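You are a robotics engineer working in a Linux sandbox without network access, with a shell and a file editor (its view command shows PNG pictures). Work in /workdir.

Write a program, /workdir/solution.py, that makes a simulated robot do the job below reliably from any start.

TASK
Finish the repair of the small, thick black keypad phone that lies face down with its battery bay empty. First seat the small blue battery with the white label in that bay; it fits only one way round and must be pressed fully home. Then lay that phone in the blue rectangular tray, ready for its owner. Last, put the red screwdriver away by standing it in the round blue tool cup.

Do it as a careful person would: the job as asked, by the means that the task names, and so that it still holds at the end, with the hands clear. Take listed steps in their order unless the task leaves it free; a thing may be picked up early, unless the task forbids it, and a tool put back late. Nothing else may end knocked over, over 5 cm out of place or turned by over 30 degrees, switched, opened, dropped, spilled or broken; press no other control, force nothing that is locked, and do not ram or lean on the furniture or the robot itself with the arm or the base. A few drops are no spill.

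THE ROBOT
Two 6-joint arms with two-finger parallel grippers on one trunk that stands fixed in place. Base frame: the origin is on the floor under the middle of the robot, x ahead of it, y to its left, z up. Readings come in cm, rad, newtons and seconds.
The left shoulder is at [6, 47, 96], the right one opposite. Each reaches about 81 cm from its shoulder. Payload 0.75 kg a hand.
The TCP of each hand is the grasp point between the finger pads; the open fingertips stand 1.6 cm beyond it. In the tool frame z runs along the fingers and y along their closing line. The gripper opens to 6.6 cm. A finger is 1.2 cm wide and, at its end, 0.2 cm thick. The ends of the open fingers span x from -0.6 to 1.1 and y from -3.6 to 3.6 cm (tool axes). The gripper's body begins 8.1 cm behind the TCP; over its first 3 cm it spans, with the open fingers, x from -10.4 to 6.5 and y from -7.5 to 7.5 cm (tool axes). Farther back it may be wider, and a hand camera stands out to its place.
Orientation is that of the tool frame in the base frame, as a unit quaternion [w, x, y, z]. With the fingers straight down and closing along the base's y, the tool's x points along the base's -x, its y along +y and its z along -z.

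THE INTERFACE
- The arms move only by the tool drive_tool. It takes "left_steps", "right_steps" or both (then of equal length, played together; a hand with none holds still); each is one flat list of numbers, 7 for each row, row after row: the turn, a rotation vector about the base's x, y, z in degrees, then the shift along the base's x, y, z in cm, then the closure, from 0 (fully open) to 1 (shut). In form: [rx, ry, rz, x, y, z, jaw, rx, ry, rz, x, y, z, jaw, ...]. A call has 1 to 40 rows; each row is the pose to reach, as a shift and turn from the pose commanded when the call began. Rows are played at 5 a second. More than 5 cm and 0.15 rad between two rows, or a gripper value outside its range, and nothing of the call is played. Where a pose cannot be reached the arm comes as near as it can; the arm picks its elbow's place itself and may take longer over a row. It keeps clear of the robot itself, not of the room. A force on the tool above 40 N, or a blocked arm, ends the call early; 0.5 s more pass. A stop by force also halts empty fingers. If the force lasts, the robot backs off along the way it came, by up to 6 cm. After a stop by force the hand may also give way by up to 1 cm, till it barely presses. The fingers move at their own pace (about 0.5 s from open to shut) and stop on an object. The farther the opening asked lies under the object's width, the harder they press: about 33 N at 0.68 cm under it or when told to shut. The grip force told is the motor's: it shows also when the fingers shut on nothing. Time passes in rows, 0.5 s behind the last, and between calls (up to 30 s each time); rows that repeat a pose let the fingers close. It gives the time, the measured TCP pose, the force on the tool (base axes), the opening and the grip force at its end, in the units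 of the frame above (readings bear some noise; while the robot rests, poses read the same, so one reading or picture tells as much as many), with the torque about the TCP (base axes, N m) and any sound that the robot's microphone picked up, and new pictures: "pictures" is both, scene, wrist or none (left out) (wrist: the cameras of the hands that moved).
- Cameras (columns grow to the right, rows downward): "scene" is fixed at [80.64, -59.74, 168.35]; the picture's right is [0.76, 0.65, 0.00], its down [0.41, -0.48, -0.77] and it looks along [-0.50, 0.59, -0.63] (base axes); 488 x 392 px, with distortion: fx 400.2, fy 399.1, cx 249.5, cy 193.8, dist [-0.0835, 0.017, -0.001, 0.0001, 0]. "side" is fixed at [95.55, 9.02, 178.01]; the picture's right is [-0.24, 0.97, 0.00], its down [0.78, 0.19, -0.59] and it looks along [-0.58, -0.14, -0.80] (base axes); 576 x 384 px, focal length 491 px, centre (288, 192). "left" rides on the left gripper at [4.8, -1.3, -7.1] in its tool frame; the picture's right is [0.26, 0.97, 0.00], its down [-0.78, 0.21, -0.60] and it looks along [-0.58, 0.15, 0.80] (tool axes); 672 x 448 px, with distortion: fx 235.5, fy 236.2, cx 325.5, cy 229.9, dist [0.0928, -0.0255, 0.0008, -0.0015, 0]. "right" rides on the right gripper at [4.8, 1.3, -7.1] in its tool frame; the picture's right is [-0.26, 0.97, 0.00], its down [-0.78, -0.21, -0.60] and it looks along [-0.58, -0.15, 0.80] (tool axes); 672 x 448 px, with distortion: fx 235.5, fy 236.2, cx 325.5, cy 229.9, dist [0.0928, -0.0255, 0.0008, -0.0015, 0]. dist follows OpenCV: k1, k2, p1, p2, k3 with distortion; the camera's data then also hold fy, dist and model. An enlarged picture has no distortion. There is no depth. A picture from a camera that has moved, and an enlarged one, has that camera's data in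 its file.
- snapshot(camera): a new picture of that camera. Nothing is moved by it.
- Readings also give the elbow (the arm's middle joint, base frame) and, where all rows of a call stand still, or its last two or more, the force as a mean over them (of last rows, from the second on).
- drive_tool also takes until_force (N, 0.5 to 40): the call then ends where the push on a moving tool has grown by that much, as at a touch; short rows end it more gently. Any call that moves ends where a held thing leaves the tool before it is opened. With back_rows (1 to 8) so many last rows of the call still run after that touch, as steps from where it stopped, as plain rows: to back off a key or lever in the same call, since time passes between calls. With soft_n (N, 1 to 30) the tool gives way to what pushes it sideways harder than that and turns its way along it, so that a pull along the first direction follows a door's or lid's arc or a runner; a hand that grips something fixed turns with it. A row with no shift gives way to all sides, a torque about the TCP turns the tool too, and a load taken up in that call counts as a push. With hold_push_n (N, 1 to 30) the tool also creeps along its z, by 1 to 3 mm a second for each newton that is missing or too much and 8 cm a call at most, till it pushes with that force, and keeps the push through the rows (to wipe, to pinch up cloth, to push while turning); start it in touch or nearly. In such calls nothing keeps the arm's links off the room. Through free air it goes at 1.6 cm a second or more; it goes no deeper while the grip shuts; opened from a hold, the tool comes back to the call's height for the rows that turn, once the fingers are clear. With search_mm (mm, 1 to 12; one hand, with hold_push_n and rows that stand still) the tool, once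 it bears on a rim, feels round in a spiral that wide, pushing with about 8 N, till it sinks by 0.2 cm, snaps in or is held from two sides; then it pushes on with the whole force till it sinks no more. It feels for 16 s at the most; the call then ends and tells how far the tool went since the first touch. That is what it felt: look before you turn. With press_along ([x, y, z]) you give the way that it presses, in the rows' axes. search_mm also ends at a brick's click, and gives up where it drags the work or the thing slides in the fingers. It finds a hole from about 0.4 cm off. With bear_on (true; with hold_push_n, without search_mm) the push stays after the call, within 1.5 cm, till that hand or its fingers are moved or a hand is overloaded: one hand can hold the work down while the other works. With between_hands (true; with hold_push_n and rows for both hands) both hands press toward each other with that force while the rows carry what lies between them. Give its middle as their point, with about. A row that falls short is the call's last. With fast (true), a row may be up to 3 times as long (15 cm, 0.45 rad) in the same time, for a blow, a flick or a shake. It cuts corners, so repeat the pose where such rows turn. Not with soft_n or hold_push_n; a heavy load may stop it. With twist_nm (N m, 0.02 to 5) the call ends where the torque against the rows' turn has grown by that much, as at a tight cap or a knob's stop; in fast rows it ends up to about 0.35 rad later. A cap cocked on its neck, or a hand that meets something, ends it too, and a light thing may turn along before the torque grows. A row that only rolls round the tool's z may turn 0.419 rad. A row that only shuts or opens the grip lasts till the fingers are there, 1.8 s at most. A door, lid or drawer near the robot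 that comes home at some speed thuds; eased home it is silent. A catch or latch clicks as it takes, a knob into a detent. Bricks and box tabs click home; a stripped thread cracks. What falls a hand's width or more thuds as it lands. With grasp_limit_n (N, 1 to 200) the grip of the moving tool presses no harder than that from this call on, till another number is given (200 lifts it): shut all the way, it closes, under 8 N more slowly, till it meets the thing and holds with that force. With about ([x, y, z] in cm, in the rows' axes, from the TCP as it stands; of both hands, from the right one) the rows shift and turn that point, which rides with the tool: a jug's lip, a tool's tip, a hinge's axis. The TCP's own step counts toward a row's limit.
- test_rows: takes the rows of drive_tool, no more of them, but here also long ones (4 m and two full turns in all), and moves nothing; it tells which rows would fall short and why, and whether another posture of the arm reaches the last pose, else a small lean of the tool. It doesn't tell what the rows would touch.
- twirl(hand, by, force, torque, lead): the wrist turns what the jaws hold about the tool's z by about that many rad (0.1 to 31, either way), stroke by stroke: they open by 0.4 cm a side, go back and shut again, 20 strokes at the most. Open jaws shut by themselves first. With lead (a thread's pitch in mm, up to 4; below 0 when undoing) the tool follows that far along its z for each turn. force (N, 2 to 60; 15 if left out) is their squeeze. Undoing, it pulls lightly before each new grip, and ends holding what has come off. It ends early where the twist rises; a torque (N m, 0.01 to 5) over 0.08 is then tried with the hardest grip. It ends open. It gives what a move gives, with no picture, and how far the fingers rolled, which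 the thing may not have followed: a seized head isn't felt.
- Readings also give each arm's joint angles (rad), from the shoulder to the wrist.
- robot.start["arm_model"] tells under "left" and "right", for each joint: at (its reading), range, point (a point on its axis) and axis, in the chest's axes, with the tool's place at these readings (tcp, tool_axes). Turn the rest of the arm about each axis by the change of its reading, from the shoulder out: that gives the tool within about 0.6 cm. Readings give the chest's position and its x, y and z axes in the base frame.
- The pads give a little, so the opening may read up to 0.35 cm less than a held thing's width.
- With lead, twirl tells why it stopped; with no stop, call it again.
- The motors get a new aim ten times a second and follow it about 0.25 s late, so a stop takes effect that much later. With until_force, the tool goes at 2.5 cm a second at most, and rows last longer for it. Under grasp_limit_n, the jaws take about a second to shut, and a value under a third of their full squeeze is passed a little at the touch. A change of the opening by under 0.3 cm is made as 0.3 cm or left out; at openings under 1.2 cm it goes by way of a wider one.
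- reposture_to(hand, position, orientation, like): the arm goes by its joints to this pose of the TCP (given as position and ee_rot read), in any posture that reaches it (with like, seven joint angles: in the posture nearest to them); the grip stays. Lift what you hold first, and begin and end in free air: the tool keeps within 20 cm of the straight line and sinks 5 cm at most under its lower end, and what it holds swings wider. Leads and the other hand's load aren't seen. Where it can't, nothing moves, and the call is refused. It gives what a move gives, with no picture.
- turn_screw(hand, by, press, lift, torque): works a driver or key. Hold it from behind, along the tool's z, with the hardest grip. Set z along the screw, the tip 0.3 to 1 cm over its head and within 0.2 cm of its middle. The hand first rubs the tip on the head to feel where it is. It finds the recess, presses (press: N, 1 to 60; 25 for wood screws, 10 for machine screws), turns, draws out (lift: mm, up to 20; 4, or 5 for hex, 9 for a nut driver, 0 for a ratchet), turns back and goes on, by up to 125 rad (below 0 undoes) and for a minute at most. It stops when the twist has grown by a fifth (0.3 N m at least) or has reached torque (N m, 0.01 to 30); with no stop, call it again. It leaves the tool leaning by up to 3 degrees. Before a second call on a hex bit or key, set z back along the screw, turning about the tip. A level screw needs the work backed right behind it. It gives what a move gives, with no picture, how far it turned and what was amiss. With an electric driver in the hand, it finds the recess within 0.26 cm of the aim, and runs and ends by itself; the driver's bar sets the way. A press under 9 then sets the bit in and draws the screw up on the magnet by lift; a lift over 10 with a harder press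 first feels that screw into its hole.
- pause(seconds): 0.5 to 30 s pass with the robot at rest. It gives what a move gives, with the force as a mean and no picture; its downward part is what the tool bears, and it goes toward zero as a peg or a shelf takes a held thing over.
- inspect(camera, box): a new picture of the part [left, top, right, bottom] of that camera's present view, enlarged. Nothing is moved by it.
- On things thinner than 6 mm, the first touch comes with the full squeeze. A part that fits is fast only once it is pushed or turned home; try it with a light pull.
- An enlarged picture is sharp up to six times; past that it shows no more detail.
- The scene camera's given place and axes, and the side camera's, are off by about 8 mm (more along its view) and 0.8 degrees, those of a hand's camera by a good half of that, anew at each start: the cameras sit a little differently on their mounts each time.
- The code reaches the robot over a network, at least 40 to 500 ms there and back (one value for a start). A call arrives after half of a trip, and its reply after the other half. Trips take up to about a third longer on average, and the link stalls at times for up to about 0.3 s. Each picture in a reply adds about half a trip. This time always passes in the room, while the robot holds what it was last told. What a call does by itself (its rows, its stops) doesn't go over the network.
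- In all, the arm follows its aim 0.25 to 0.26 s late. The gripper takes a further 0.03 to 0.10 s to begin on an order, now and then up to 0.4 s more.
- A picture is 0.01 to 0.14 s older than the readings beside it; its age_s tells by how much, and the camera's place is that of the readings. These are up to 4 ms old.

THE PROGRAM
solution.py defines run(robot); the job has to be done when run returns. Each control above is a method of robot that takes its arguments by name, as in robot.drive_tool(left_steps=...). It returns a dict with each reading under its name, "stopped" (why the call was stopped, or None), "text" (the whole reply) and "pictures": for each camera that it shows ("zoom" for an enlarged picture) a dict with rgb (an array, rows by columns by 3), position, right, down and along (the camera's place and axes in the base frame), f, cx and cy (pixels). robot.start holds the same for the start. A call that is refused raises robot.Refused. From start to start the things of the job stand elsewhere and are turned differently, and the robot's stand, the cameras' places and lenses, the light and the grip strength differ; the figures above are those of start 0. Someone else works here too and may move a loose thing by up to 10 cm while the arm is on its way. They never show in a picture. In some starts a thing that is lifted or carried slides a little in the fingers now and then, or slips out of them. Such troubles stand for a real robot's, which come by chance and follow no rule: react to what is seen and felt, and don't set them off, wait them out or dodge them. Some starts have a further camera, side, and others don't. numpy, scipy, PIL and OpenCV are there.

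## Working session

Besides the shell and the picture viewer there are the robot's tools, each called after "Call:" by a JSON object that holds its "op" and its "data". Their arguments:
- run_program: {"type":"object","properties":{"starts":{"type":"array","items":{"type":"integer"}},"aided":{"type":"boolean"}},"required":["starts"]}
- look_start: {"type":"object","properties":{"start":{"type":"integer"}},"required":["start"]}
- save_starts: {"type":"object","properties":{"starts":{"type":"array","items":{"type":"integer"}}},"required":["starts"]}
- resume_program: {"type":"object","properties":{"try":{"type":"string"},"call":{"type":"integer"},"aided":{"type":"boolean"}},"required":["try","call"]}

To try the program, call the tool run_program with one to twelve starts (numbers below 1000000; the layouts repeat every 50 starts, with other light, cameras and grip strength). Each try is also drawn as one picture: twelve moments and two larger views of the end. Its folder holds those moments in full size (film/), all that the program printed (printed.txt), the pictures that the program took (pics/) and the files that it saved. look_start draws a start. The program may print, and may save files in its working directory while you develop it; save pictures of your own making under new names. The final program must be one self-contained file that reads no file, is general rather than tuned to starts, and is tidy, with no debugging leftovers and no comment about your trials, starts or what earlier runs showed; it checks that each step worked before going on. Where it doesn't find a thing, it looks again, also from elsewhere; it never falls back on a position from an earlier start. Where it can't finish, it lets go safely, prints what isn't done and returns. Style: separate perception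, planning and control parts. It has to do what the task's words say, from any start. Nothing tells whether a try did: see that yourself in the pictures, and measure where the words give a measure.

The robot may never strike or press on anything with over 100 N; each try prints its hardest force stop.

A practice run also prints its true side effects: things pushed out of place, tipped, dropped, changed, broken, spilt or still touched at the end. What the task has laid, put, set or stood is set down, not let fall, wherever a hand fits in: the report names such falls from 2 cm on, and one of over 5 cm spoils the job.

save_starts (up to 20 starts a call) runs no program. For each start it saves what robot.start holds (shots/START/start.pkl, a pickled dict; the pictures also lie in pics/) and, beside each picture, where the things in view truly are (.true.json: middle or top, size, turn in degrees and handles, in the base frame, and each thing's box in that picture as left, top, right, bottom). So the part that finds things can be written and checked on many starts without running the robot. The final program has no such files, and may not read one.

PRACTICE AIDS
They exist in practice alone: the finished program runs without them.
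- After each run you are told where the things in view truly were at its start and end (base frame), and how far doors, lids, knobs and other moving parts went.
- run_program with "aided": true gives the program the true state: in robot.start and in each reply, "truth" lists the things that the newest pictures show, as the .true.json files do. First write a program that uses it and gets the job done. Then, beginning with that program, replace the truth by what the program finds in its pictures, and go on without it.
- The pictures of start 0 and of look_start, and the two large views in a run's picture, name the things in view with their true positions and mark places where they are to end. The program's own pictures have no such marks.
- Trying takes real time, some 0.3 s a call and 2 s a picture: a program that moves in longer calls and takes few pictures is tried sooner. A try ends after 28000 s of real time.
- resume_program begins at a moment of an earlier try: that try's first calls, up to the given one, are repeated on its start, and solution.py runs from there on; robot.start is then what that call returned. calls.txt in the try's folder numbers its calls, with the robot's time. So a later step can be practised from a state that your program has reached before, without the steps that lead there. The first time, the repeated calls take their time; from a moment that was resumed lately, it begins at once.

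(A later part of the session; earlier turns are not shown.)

```bash
cd /workdir; cat src/p2_perception.py
```

```text
# ---------------------------------------------------------------- perception: pictures

class View:
    """A picture with its camera. `hidden` marks the pixels that something near covers."""

    def __init__(self, picture, correction=np.eye(4)):
        self.rgb = np.asarray(picture["rgb"], np.float32)
        self.size = np.array(self.rgb.shape[1::-1])
        self.focal = np.array([picture["f"], picture.get("fy", picture["f"])])
        self.centre = np.array([picture["cx"], picture["cy"]]) - 0.5
        self.distortion = np.array(picture.get("dist", np.zeros(5)), float)
        axes = np.column_stack([picture["right"], picture["down"], picture["along"]])
        self.pose = correction @ pose_of(Rotation.from_matrix(axes).as_matrix(), picture["position"])
        self.hidden = np.zeros(self.rgb.shape[:2], np.uint8)
        self._images = {}

    @property
    def eye(self):
        return self.pose[:3, 3]

    def project(self, points):
        local = apply(inverse(self.pose), points)
        plane = np.clip(local[..., :2] / np.maximum(local[..., 2:], 1e-3), -20, 20)
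        x, y = plane[..., 0], plane[..., 1]
        k1, k2, p1, p2, k3 = self.distortion
        square = np.minimum(x * x + y * y, 3.0)
        gain = 1 + square * (k1 + square * (k2 + square * k3))
        bent = np.stack([x * gain + 2 * p1 * x * y + p2 * (square + 2 * x * x),
                         y * gain + 2 * p2 * x * y + p1 * (square + 2 * y * y)], -1)
        return bent * self.focal + self.centre

    def shows(self, pixels, border=3):
        inside = np.all((pixels >= border) & (pixels <= self.size - 1 - border), axis=-1)
        index = np.clip(np.round(pixels), 0, self.size - 1).astype(int)
        return inside & (self.hidden[index[..., 1], index[..., 0]] == 0)

    def hide(self, points, margin=0.15):
        """Mark what lies behind the convex hull of these points as hidden."""
        points = points[apply(inverse(self.pose), points)[:, 2] > 0.5]
        if len(points) > 2:
            hull = cv2.convexHull(np.round(self.project(points)).astype(np.int32))
            cv2.fillPoly(self.hidden, [hull], 1)
            cv2.polylines(self.hidden, [hull], True, 1, int(2 * margin * self.scale(points)) + 1)

    def scale(self, points):
        """Pixels to the cm at these points."""
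        return self.focal[0] / max(np.median(apply(inverse(self.pose), points)[..., 2]), 2.0)

    def image(self, channel, blur):
        """The picture's brightness, redness or blueness, blurred by so many pixels."""
        blur = round(2 * blur) / 2
        if (channel, blur) not in self._images:
            weights = {"light": (0.4, 0.45, 0.15), "red": (1, -1.7, 0.7), "blue": (-1, 0, 1)}[channel]
            plain = self.rgb @ np.float32(weights)
            self._images[channel, blur] = cv2.GaussianBlur(plain, (0, 0), blur) if blur else plain
        return self._images[channel, blur]

    def sample(self, channel, pixels, blur):
        pixels = pixels.astype(np.float32)
        return cv2.remap(self.image(channel, blur), pixels[..., 0], pixels[..., 1], cv2.INTER_LINEAR,
                         borderMode=cv2.BORDER_REPLICATE)

    def level(self, channel, pixels, blur):
        """A channel on a scale that depends little on the exposure."""
        light = self.sample("light", pixels, blur)
        if channel == "light":
            return np.log(np.maximum(light, 0) + 15)
        return np.clip(self.sample(channel, pixels, blur) / (light + 15), 0, 1)


# ---------------------------------------------------------------- perception: shapes

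def line(a, b, polarity, spacing=0.3):
    """Edge samples, a row each: point, direction, polarity (1: higher on the left, 0: either)."""
    a, b = np.array(a, float), np.array(b, float)
    count = max(1, int(round(np.linalg.norm(b - a) / spacing)))
    points = a + np.outer((np.arange(count) + 0.5) / count, b - a)
    return np.column_stack([points, np.tile(unit(b - a), (count, 1)), np.full(count, polarity)])


def chain(corners, polarity, spacing=0.3):
    return np.vstack([line(a, b, polarity, spacing) for a, b in zip(corners, np.roll(corners, -1, 0))])


def ring(x, y, z, radius, count):
    angles = np.arange(count) * 2 * np.pi / count
    return np.column_stack([x + radius * np.cos(angles), y + radius * np.sin(angles), np.full(count, z)])


def box(xs, ys, zs):
    return np.array(list(itertools.product(xs, ys, zs)), float)


def silhouette(corners, eye, spacing):
    """The outline of a convex body that stands out from its background."""
    along = unit(corners.mean(0) - eye)
    right = unit(np.cross(along, (0.3, 0.9, 0.31)))
    rays = corners - eye
    flat = np.column_stack([rays @ right, rays @ np.cross(right, along)]) / np.maximum(rays @ along, 0.1)[:, None]
    return chain(corners[cv2.convexHull(np.float32(flat * 1000), returnPoints=False)[:, 0]], 1, spacing)


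def within(x, y, half_width, low, high, radius=0.0):
    """Which points lie in a rectangle with rounded corners."""
    dx = np.maximum(np.abs(x) - half_width + radius, 0)
    dy = np.maximum(np.abs(y - (low + high) / 2) - (high - low) / 2 + radius, 0)
    return np.hypot(dx, dy) <= radius


class Shape:
    """What a thing looks like. Its origin is under its middle, z is up and y runs along it.

    `paint` gives the look from above for the coarse search (NaN: unknown), in the planes `layers`;
    `edges` gives the edges seen from a point, for the fine fit.
    """
    channel = "light"
    rest_height = 0.0
    may_lean = True
    rounding = 0.0
    wall = np.inf
    yaws = np.radians(np.arange(0, 360, 8))
    grain = 0.2
    contrast = 0.15
    proposals = 5
    least_match = 0.45
    least_support = 0.6
    least_seen = 0.2
    search_widths = (0.5, 0.3, 0.2, 0.12, 0.06, 0.04)

    def coloured_right(self, view, pose):
        return True


class Battery(Shape):
    """The contacts are at +y, beside the blue part of the label."""
    name = "battery"
    corners = box((-1.95, 1.95), (-3.2, 3.2), (0, 0.5))
    layers = (0.5,)
    top = 0.5
    least_support = 0.75

    def paint(self, x, y):
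        white = within(x, y, 1.78, -2.93, 0.5) | (y > 2.76)
        print_ = within(x + 0.97, y, 0.6, -1.0, 0.2) | within(x, y, 1.2, -2.4, -1.85)
        return np.where(within(x, y, 1.95, -3.2, 3.2), white - 0.45 * print_, np.nan)

    def edges(self, eye):
        z = self.top
        edges = [line((-1.6, -2.93, z), (1.6, -2.93, z), 1), line((1.78, -2.7, z), (1.78, 0.3, z), 1),
                 line((1.6, 0.505, z), (-1.6, 0.505, z), 1), line((-1.78, 0.3, z), (-1.78, -2.7, z), 1),
                 line((-1.8, 2.757, z), (1.8, 2.757, z), 1, 0.2)]
        for x in (0.6, 1.004, 1.408):
            edges += [line((x - 0.138, 2.95, z), (x - 0.138, 3.13, z), 1), line((x + 0.138, 2.95, z), (x + 0.138, 3.13, z), -1)]
        return np.vstack(edges)

    def coloured_right(self, view, pose):
        def blueness(ys):
            pixels = view.project(apply(pose, box(np.linspace(-1.7, 1.7, 8), ys, [self.top])))
            seen = view.shows(pixels, 0)
            return np.median(view.level("blue", pixels[None], 0.5)[0][seen]) if seen.any() else np.nan
        return not blueness((0.7, 1.5, 2.1)) - blueness((-1.3, -1.5, -2.7)) < 0.1


class Phone(Shape):
    """The camera hump with its silver plate is at +y; the bay's pins stand against the hump."""
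    name = "phone"
    corners = box((-2.6, 2.6), (-6.1, 6.1), (0, 1.42))
    layers = (1.5,)
    rim, floor, hump = 1.41, 0.91, 1.56
    bay_half_width, bay_foot = 2.15, -4.94
    seat = shift(0, -1.48, 0.87)
    plate = np.array([(-1.5, 2.59), (1.5, 2.59), (1.6, 4.7), (0.4, 5.3), (-1.6, 5.0)])
    lens = (0.7, 4.19)
    rounding = 1.0
    contrast = 0.1
    proposals = 20
    least_support = 0.7

    def paint(self, x, y):
        following = np.roll(self.plate, -1, 0)
        on_plate = np.all([(b[0] - a[0]) * (y - a[1]) >= (b[1] - a[1]) * (x - a[0]) for a, b in zip(self.plate, following)], 0)
        bright = on_plate & (np.hypot(x - self.lens[0], y - self.lens[1]) > 0.32)
        bay = within(x, y, self.bay_half_width, self.bay_foot, 1.9)
        return np.where(within(x, y, 2.55, -6.05, 6.05, 1.0) & ~bay, bright, np.nan)

    def body_edges(self, eye):
        z = self.hump
        edges = [line((-1.25, 2.59, z), (1.25, 2.59, z), 1, 0.2), line((1.51, 2.8, z), (1.595, 4.5, z), 1, 0.2),
                 line((1.4, 4.8, z), (0.55, 5.22, z), 1, 0.2), line((0.2, 5.27, z), (-1.3, 5.04, z), 1, 0.2),
                 line((-1.58, 4.7, z), (-1.5, 2.8, z), 1, 0.2), chain(ring(*self.lens, z + 0.035, 0.325, 10), -1)]
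        for side in (-1, 1):
            if side * eye[0] < 2.6:
                edges.append(line((side * 2.6, -4.8, self.rim), (side * 2.6, 4.8, self.rim), 0, 0.5))
            if side * eye[1] < 6.1:
                y, top = (6.0, z) if side * (6.1 - eye[1]) > 0.67 * eye[2] > 0 else (side * 6.1, self.rim)
                edges.append(line((-1.5, y, top), (1.5, y, top), 0, 0.5))
        return edges

    def edges(self, eye):
        edges = self.body_edges(eye)
        for side in (-1, 1):
            x = side * self.bay_half_width
            if self.bay_half_width - side * eye[0] > 0.15 * eye[2]:
                edges += [line((x, -4.6, self.rim), (x, 1.5, self.rim), -side, 0.5), line((x, -4.6, self.floor), (x, 1.2, self.floor), side, 0.7)]
        if eye[1] - self.bay_foot > 0.15 * eye[2]:
            edges += [line((-1.8, self.bay_foot, self.rim), (1.8, self.bay_foot, self.rim), -1, 0.5),
                      line((-1.6, self.bay_foot, self.floor), (1.6, self.bay_foot, self.floor), 1, 0.7)]
        return np.vstack(edges)

    def coloured_right(self, view, pose):
        pixels = view.project(apply(pose, box((-1.2, 0.0, 1.2), (2.2, 3.2, 5.0), [self.hump])))[None]
        return np.median(view.level("red", pixels, 0.5) + view.level("blue", pixels, 0.5)) < 0.35


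class PhoneBack(Phone):
    """The phone without its bay, for when something may lie on that."""

    def edges(self, eye):
        return np.vstack(self.body_edges(eye))


class LoadedPhone(Phone):
    """The phone with the battery in its bay. The battery has play along the bay, so only its lengthwise edges count."""
    name = "phone with its battery"

    def edges(self, eye):
        battery = BATTERY.edges(eye)
        battery[:, :3] = apply(self.seat, battery[:, :3])
        return np.vstack(self.body_edges(eye) + [battery[(battery[:, 4] != 0) & (battery[:, 1] < 0)]])


class Tray(Shape):
    name = "tray"
    corners = np.vstack([ring(*centre, 0.5, 12) for centre in box((-4.5, 4.5), (-6.5, 6.5), (0, 3.5))])
    rounding = 0.5
    layers = (0.0, 3.5)
    channel = "blue"
    yaws = np.radians(np.arange(0, 180, 10))
    grain = 0.5
    search_widths = (1.5, 1.0, 0.5, 0.3, 0.15, 0.1)
    floor = wall = 0.25
    may_lean = False
    least_match, least_support = 0.4, 0.65

    def paint(self, x, y):
        return np.where(within(x, y, 7.5, -9.5, 9.5) & ~within(x, y, 3.0, -5.5, 5.5), within(x, y, 5.0, -7.0, 7.0), np.nan)

    def edges(self, eye):
        return silhouette(self.corners, eye, 0.6)

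    def coloured_right(self, view, pose):
        return filled(self, view, pose, chain(box((-4.5, 4.5), (-6.5, 6.5), [3.2])[[0, 1, 3, 2]], 0, 1.5)[:, :3], 0.4)


class Cup(Shape):
    name = "cup"
    radius = rounding = 3.81
    height, floor, wall = 8.5, 0.4, 0.4
    corners = np.vstack([ring(0, 0, 0, 3.61, 40), ring(0, 0, height, radius, 40)])
    layers = (0.0, 4.25, 8.5)
    channel = "blue"
    yaws = (0.0,)
    grain = 0.4
    contrast = 0.06
    may_lean = False
    least_match, least_support, least_seen = 0.35, 0.7, 0.58
    search_widths = (1.5, 1.0, 0.5, 0.3, 0.2, 0.15)

    def paint(self, x, y):
        return np.where(np.hypot(x, y) < 6.0, np.hypot(x, y) < self.radius, np.nan)

    def edges(self, eye):
        return silhouette(self.corners, eye, 0.6)

    def coloured_right(self, view, pose):
        return filled(self, view, pose, np.vstack([ring(0, 0, z, 2.6, 8) for z in (1, 4, 7.5)]), 0.2)


class Screwdriver(Shape):
    """The origin is on its axis. From the tip at +y: steel, a red hexagon with silver rings, a knurl, a wider cap."""
    name = "screwdriver"
    tip = 5.15
    corners = box((-0.6, 0.6), (-6.35, tip), (-0.5, 0.6))
    rest_height = 0.5
    layers = (0.0,)
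    channel = "red"
    yaws = np.radians(np.arange(0, 360, 6))
    rings = -1.78 + 0.7 * np.arange(5)
    cap = np.vstack([ring(0, 0, y, r, 12)[:, [0, 2, 1]] for y, r in ((-5.15, 0.35), (-5.7, 0.63), (-6.35, 0.63))])
    least_support = 0.67
    search_widths = (0.6, 0.4, 0.25, 0.15, 0.12)

    def paint(self, x, y):
        red = within(x, y, 0.5, -5.2, 2.1) | within(x, y, 0.7, -6.35, -5.4)
        return np.where(within(x, y, 1.8, -7.6, 4.5), red, np.nan)

    def edges(self, eye):
        up = unit(eye * (1, 0, 1))
        right = np.cross((0, 1, 0), up)

        def side(y0, y1, offset, spacing):
            return line(offset * right + (0, y0, 0), offset * right + (0, y1, 0), np.sign(offset), spacing)

        def across(y, polarity, spacing):
            return line(0.44 * up + 0.24 * right + (0, y, 0), 0.44 * up - 0.24 * right + (0, y, 0), polarity, spacing)

        cap = silhouette(self.cap, eye, 0.2)
        edges = [across(2.11, 1, 0.06), cap[cap[:, 1] < -5.5]]
        for sign in (-1, 1):
            edges.append(side(-4.3, -2.1, sign * 0.44, 0.25))
            edges += [side(y + 0.15, y + 0.55, sign * 0.49, 0.2) for y in self.rings] + [side(1.7, 2.0, sign * 0.49, 0.15)]
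            edges += [across(y - sign * 0.055, sign, 0.24) for y in self.rings]
        return np.vstack(edges)

    def coloured_right(self, view, pose):
        red = box([0], (*np.arange(-6.2, -5.5, 0.15), -4, -3.5, -3, -2.5, *(self.rings + 0.35)), [0])
        return filled(self, view, pose, red, 0.3) and not filled(self, view, pose, box([0], (3.0, 3.3, 3.6), [0]), 0.3)


def filled(shape, view, pose, points, least):
    """Whether most of these points of a shape show its colour."""
    pixels = view.project(apply(pose, points))
    levels = view.level(shape.channel, pixels[None], 0.5)[0][view.shows(pixels, 0)]
    return len(levels) > 0 and np.mean(levels > least) > 0.7


class Fingers(Shape):
    """The outline of the fully open fingers in the tool frame; it tells how the hand's camera sits."""
    contrast = 0.08
    search_widths = (0.5, 0.3, 0.15, 0.08)
    corners = box((-0.8, 1.6), (-4.3, 4.3), (-1.0, 1.6))

    def edges(self, eye):
        edges = []
        for side in (-1, 1):
            ridge, back, flare, end = (0.989, -0.12, 0.089, 1.66) if side * eye[1] > 0 else (0.955, -0.095, 0.208, 1.62)
            y = side * 3.3
            edges += [line((ridge + 0.056, side * 3.367, 1.35), (ridge + 0.492, side * 4.098, -0.6), side, 0.13),
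                      line((0.1, y, end), (0.75, y, end), side, 0.07),
                      line((back - 0.25 * flare, y, 1.35), (back - 2.5 * flare, y, -0.9), -side, 0.14)]
        return np.vstack(edges)


BATTERY, PHONE, PHONE_BACK, LOADED_PHONE = Battery(), Phone(), PhoneBack(), LoadedPhone()
< truncated lines 345-364 >
...ea (x0, x1, y0, y1), by masked correlation in top views of the picture."""
    reach = np.linalg.norm(shape.corners[:, :2], axis=1).max() + 2.5
    half = int(reach / shape.grain)
    xs = np.arange(area[0] - half * shape.grain, area[1] + reach, shape.grain)
    ys = np.arange(area[2] - half * shape.grain, area[3] + reach, shape.grain)
    size = [fft.next_fast_len(len(axis), True) for axis in (xs, ys)]
    tops = []
    for height in shape.layers:
        points = np.stack(np.broadcast_arrays(xs[:, None], ys, COUNTER_Z + shape.rest_height + lift + height), -1)
        pixels = view.project(points)
        valid = np.float32(view.shows(pixels, 0))
        if not valid.any():
            return []
        level = view.level(shape.channel, pixels, 0.4 * shape.grain * view.scale(points[valid > 0]))
        level = (level - level[valid > 0].mean()) * valid
        tops.append([fft.rfft2(layer, size) for layer in (valid, level, level * level)])

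    def correlate(spectrum, kernel):
        return fft.irfft2(spectrum * kernel, size)[:len(xs) - 2 * half, :len(ys) - 2 * half]

    offsets = np.arange(-half, half + 1) * shape.grain
    scores = []
    for yaw in shape.yaws:
        cos, sin = np.cos(yaw), np.sin(yaw)
        paint = shape.paint(cos * offsets[:, None] + sin * offsets, cos * offsets - sin * offsets[:, None])
        mask = np.float32(~np.isnan(paint))
        paint = np.float32(np.nan_to_num(paint - np.nanmean(paint)))
        ones, plain, square = (np.conj(fft.rfft2(layer, size)) for layer in (mask, paint, paint * paint))
        score = 0
        for valid, level, level_square in tops:
            pixels = np.maximum(correlate(valid, ones), 1)
            level_sum, paint_sum = correlate(level, ones), correlate(valid, plain)
            level_spread = np.maximum(correlate(level_square, ones) - level_sum ** 2 / pixels, 0) + pixels * 0.08 ** 2
            paint_spread = np.maximum(correlate(valid, square) - paint_sum ** 2 / pixels, 0.7 * np.sum(paint * paint))
            shared = correlate(level, plain) - level_sum * paint_sum / pixels
            score = score + shared / np.sqrt(level_spread * paint_spread) * (pixels > 0.5 * mask.sum())
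        scores.append(score / len(tops))
    scores = np.array(scores)
    peaks = np.argwhere((scores == ndimage.maximum_filter(scores, (5, 9, 9), mode=("wrap", "nearest", "nearest")))
                        & (scores > shape.least_match))
    peaks = sorted(map(tuple, peaks), key=lambda peak: -scores[peak])[:shape.proposals]
    return [(flat_pose(xs[i + half], ys[j + half], shape.yaws[k]) @ shift(z=shape.rest_height + lift), float(scores[k, i, j]))
            for k, i, j in peaks]


def share_seen(edges, seen):
    """How much of a shape's edges is seen; it takes both lengthwise and crosswise ones."""
    lengthwise = np.abs(edges[:, 4]) > np.abs(edges[:, 3])
    if lengthwise.all() or not lengthwise.any():
        return seen.mean(-1)
    return np.sqrt(seen[..., lengthwise].mean(-1) * seen[..., ~lengthwise].mean(-1))


def measure_edges(shape, view, pose, width):
    """For the visible edge samples: their points, picture normals, nearest edge pixels and whether one was found."""
    edges = shape.edges(apply(inverse(pose), view.eye))
    points = apply(pose, edges[:, :3])
    pixels = view.project(points)
    seen = view.shows(pixels)
    if seen.sum() < 8:
        return None
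    share = share_seen(edges, seen)
    edges, pixels, points = edges[seen], pixels[seen], points[seen]
    tangents = unit(view.project(points + 0.01 * edges[:, 3:6] @ pose[:3, :3].T) - pixels)
    normals = tangents[:, ::-1] * (1, -1)
    scale = view.scale(points)
    radius = max(2.0, width * scale)
    blur = max(0.5, radius / 5)
    steps = np.linspace(-radius, radius, 25)
    across = pixels[:, None] + steps[:, None] * normals[:, None]
    slope = 0
    for along in np.linspace(-0.08, 0.08, 5) * scale:
        centre = across + along * tangents[:, None]
        offset = max(1.0, blur) * normals[:, None]
        slope = slope + (view.sample(shape.channel, centre + offset, blur) - view.sample(shape.channel, centre - offset, blur)) / 5
    polarity = edges[:, 6:]
    slope = np.where(polarity == 0, np.abs(slope), slope * polarity)
    inner = slope[:, 1:-1]
    crests = np.where((inner >= slope[:, :-2]) & (inner >= slope[:, 2:]), inner, 0)
    best = np.argmax(crests * np.exp(-(steps[1:-1] / radius) ** 2), axis=1)
    rows = np.arange(len(best))
    before, peak, after = slope[rows, best], slope[rows, best + 1], slope[rows, best + 2]
    between = np.clip(0.5 * (before - after) / np.minimum(before - 2 * peak + after, -1e-6), -0.5, 0.5)
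    targets = pixels + (steps[best + 1] + between * (steps[1] - steps[0]))[:, None] * normals
    found = crests[rows, best] > shape.contrast * (view.sample("light", targets[None], blur)[0] + 10)
    return edges[:, :3], normals, targets, found & view.shows(targets, 1), radius, share


def nudged(pose, step, pivot):
    """A pose shifted by a step's first half, and turned by its second half about a point of the pose's frame."""
    rotation = rotation_by(step[3:])
    return pose @ pose_of(rotation, step[:3] + pivot - rotation @ pivot)


LYING, LEANING = (3, 3, 1, 0.07, 0.07, 0.3), (3, 3, 2, 0.3, 0.3, 0.3)


def fit(shape, views, guess, leeway, widths=None, pivot=np.zeros(3)):
    """Fit a shape's pose to the edges in the views. `leeway` is how far the guess may be off."""
    step, leeway = np.zeros(6), np.array(leeway, float)
    for width in np.repeat(widths or shape.search_widths, 2):
        measured = [(view, measure_edges(shape, view, nudged(guess, step, pivot), width)) for view in views]
        measured = [(view, *edges) for view, edges in measured if edges]
        if not measured:
            return Sighting(guess, 0.0, 0.0)

        def misses(step):
            pose = nudged(guess, step, pivot)
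            return np.concatenate([np.sum((view.project(apply(pose, points)) - targets) * normals, axis=1) / radius
                                   for view, points, normals, targets, _, radius, _ in measured])

        found = np.concatenate([edges[4] for edges in measured])
        miss = misses(step)
        slopes = np.column_stack([(misses(step + 1e-4 * axis) - miss) / 1e-4 for axis in np.eye(6)])
        change = np.zeros(6)
        for softness in (0.6, 0.4, 0.25, 0.15):
            weights = found / (1 + ((miss + slopes @ change) / softness) ** 2) ** 2 / 0.5 ** 2
            normal = slopes.T @ (slopes * weights[:, None]) + np.diag(leeway ** -2)
            change = -np.linalg.solve(normal, slopes.T @ (weights * miss) + step / leeway ** 2)
        step = step + change
    support = np.mean(found & (np.abs(misses(step)) < 0.45))
    return Sighting(nudged(guess, step, pivot), float(support), max(edges[6] for edges in measured))


def search(shape, view, area, lift=0.0):
    """The sightings of a shape about so far over an area of the counter, the best first. Off the counter it may lean."""
    if shape is LOADED_PHONE:
        guesses = [(sighting.pose @ inverse(PHONE.seat), sighting.match)
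                   for sighting in search(BATTERY, view, area, lift + PHONE.seat[2, 3])]
    else:
        guesses = propose(shape, view, area, lift)
    sightings = []
    for guess, match in guesses:
        sighting = fit(shape, [view], guess, LEANING if lift > 1 else LYING)
        sighting.match = match
        if shape.coloured_right(view, sighting.pose):
            sightings.append(sighting)
    return sorted(sightings, key=lambda sighting: -sighting.evidence - sighting.match)


def scan(shape, view, guess, distance, angle):
    """The few poses near a guess, shifted across the view and turned in their plane, whose edges match the picture best."""
    grain = shape.search_widths[2]
    edges = shape.edges(apply(inverse(guess), view.eye))
    steps = grain * np.arange(-int(distance / grain), int(distance / grain) + 1)
    offsets = box(steps, steps, [0]) @ view.pose[:3, :3].T
    reach = np.linalg.norm(edges[:, :2], axis=1).max()
    yaws = grain / reach * np.arange(-int(angle * reach / grain), int(angle * reach / grain) + 1)
    scores = []
    for yaw in yaws:
        pose = guess @ turn("z", yaw)
        points = apply(pose, edges[:, :3]) + offsets[:, None]
        pixels = view.project(points)
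        blur = max(0.5, 0.4 * grain * view.scale(points[len(offsets) // 2]))
        sideways = 1.5 * blur * unit(view.project(points + 0.01 * edges[:, 3:6] @ pose[:3, :3].T) - pixels)[..., ::-1] * (1, -1)
        slope = view.sample(shape.channel, pixels + sideways, blur) - view.sample(shape.channel, pixels - sideways, blur)
        slope = np.where(edges[:, 6] == 0, np.abs(slope), slope * edges[:, 6]) / (view.sample("light", pixels, blur) + 10)
        scores.append(np.mean(view.shows(pixels) * (np.clip(slope / (3 * shape.contrast), 0, 1) - 0.2), axis=1))
    scores = np.reshape(scores, (len(yaws), len(steps), len(steps)))
    peaks = sorted(map(tuple, np.argwhere(scores == ndimage.maximum_filter(scores, 3))), key=lambda peak: -scores[peak])
    return [shift(*offsets[i * len(steps) + j]) @ guess @ turn("z", yaws[k]) for k, i, j in peaks[:4]]


def laid_flat(shape, pose):
    return flat_pose(*pose[:2, 3], yaw_of(pose)) @ shift(z=shape.rest_height)


def around(pose, distance):
    x, y = pose[:2, 3]
    return x - distance, x + distance, y - distance, y + distance


def like(shape, pose, other):
    """Of the poses in which a thing looks the same, the one that is nearest to another."""
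    if shape is CUP:
        return pose @ turn("z", -turned(pose, other))
    return pose @ turn("z", np.pi) if shape is TRAY and abs(turned(pose, other)) > np.pi / 2 else pose


def has_moved(shape, pose, before, distance=3.5):
    return apart(pose, before) > distance or abs(turned(like(shape, pose, before), before)) > 0.19


def convincing(shape, view, sightings, doubt):
    """The sightings that convince. The less is seen and the less is known of the place, the better the edges have to match."""
    for sighting in sightings:
        needed = shape.least_support + 0.3 * min(doubt, 1) * max(0.8 - sighting.seen, 0)
        if sighting.seen > shape.least_seen and sighting.support >= needed and shape.coloured_right(view, sighting.pose):
            yield sighting


def best_of(sightings):
    """The best of some sightings, or None. Earlier ones are preferred, and a very good one is taken at once."""
    best = None
    for sighting in sightings:
        if best is None or sighting.evidence > best.evidence + 0.02:
            best = sighting
        if best.support > 0.9 and best.seen > 0.6:
            break
    return best


def in_plain_view(shape, view, sighting):
    """Whether most of a thing is seen, and a flat one not edge on."""
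    from_above = unit(apply(inverse(sighting.pose), view.eye))[2] > 0.35
    return sighting.seen > 0.5 and (from_above or shape in (CUP, SCREWDRIVER))


def recognise(shape, view, guess, doubt):
    """A convincing sighting of a thing that is expected within `doubt` of a pose, or None."""
    angle = 0.02 + 0.03 * doubt
    leeway = (doubt + 0.3, doubt + 0.3, 0.2 + 0.4 * doubt, angle, angle, 3 * angle)

    def sightings():
        yield fit(shape, [view], guess, leeway)
        for farther in (0, -1, 1) if doubt >= 1 else (0,):
            middle = shift(*farther * view.pose[:3, 2]) @ guess
            for start in [middle] + scan(shape, view, middle, doubt + 0.6, 0.0 if shape is CUP else 2 * angle):
                yield fit(shape, [view], start, leeway, shape.search_widths[2:])
        if doubt >= 1:
            yield from search(shape, view, around(guess, doubt + 2.0), guess[2, 3] - COUNTER_Z - shape.rest_height)

    def leaning():
        for pitch, roll in ((0, 0), (0.3, 0), (-0.3, 0), (0, 0.4), (0, -0.4)) if shape.may_lean and doubt >= 1 else ():
            yield fit(shape, [view], guess @ turn("x", pitch) @ turn("y", roll), LEANING)

    return best_of(convincing(shape, view, sightings(), doubt)) or best_of(convincing(shape, view, leaning(), doubt))


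def recognise_held(shape, view, guess, pivot):
    """A convincing sighting of a thing in the fingers, which may have slid, sunk or swung about a point of it; or None."""
    slides = [(along, 0) for along in (0, 0.35, -0.35, 0.75, -0.75, 1.2, -1.2)] + [(0, -0.5), (0, -1.0)]
    starts = (nudged(guess, np.array([0, *slide, swing, 0, 0]), pivot) for swing in (0, 0.2, -0.2, 0.4, -0.4, 0.6, -0.6) for slide in slides)
    sightings = (fit(shape, [view], start, (0.25, 0.5, 0.35, 0.17, 0.04, 0.04), shape.search_widths[1:], pivot) for start in starts)
    if shape is SCREWDRIVER:
        # It is seen through the gap between the fingers, and how much of it they hide is not known.
        view.hidden[:] = 0
        return best_of(sighting for sighting in sightings if sighting.support > 0.3 and sighting.seen > 0.5)
    return best_of(convincing(shape, view, sightings, 1.0))


def against_seat(things):
    """The battery's pose in the frame of its seat."""
    return inverse(things[PHONE] @ PHONE.seat) @ things[BATTERY]


def over_bay(offset):
    """Whether a battery at this pose against its seat lies the right way round, with most of it over the bay."""
    return abs(offset[0, 3]) < 1.2 and abs(offset[1, 3]) < 0.6 and abs(turned(offset, np.eye(4))) < 0.4


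def in_bay(offset):
    """Whether a battery at this pose against its seat lies within the bay, ready to be pressed."""
    return np.linalg.norm(offset[:2, 3]) < 0.25 and abs(turned(offset, np.eye(4))) < 0.07 and offset[2, 3] < 0.33


def is_home(offset, before, snap_heard):
    """Whether a pressed battery is fully home, from its poses against its seat now and before the press."""
    if snap_heard:
        return tilt_of(offset) < 0.06 and (offset[2, 3] < 0.11 or before[2, 3] - offset[2, 3] > 0.07)
    return tilt_of(offset) < 0.03 and offset[2, 3] < 0.035


def in_tray(things):
    """Whether the phone lies flat on the tray's floor."""
    pose = inverse(things[TRAY]) @ things[LOADED_PHONE]
    return abs(pose[0, 3]) < 3.0 and abs(pose[1, 3]) < 1.6 and pose[2, 3] < 1.0 and tilt_of(pose) < 0.1


def red_in_cup(view, cup):
    """The area of red within the cup's mouth, in cm^2."""
    steps = np.arange(-3.3, 3.35, 0.1)
    points = box(steps, steps, [CUP.height])
    pixels = view.project(apply(cup, points[np.hypot(*points[:, :2].T) < 3.3]))
    return 0.01 * np.sum((view.level("red", pixels[None], 0.5)[0] > 0.4) & view.shows(pixels, 0))


def find_fingers(views):
    """Where the open fingers truly are in views given in the tool frame."""
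    starts = [(0, 0, 0), *box((-0.4, 0.4), (-0.4, 0.4), (-0.5, 0.5))]
    loose = [fit(FINGERS, views, shift(*start), (1.2, 1.2, 1.2, 0.006, 0.006, 0.006)) for start in starts]
    best = max(loose, key=lambda sighting: sighting.support)
    return fit(FINGERS, views, best.pose, (1, 1, 1, 0.004, 0.004, 0.004), (0.15, 0.08, 0.06))
```

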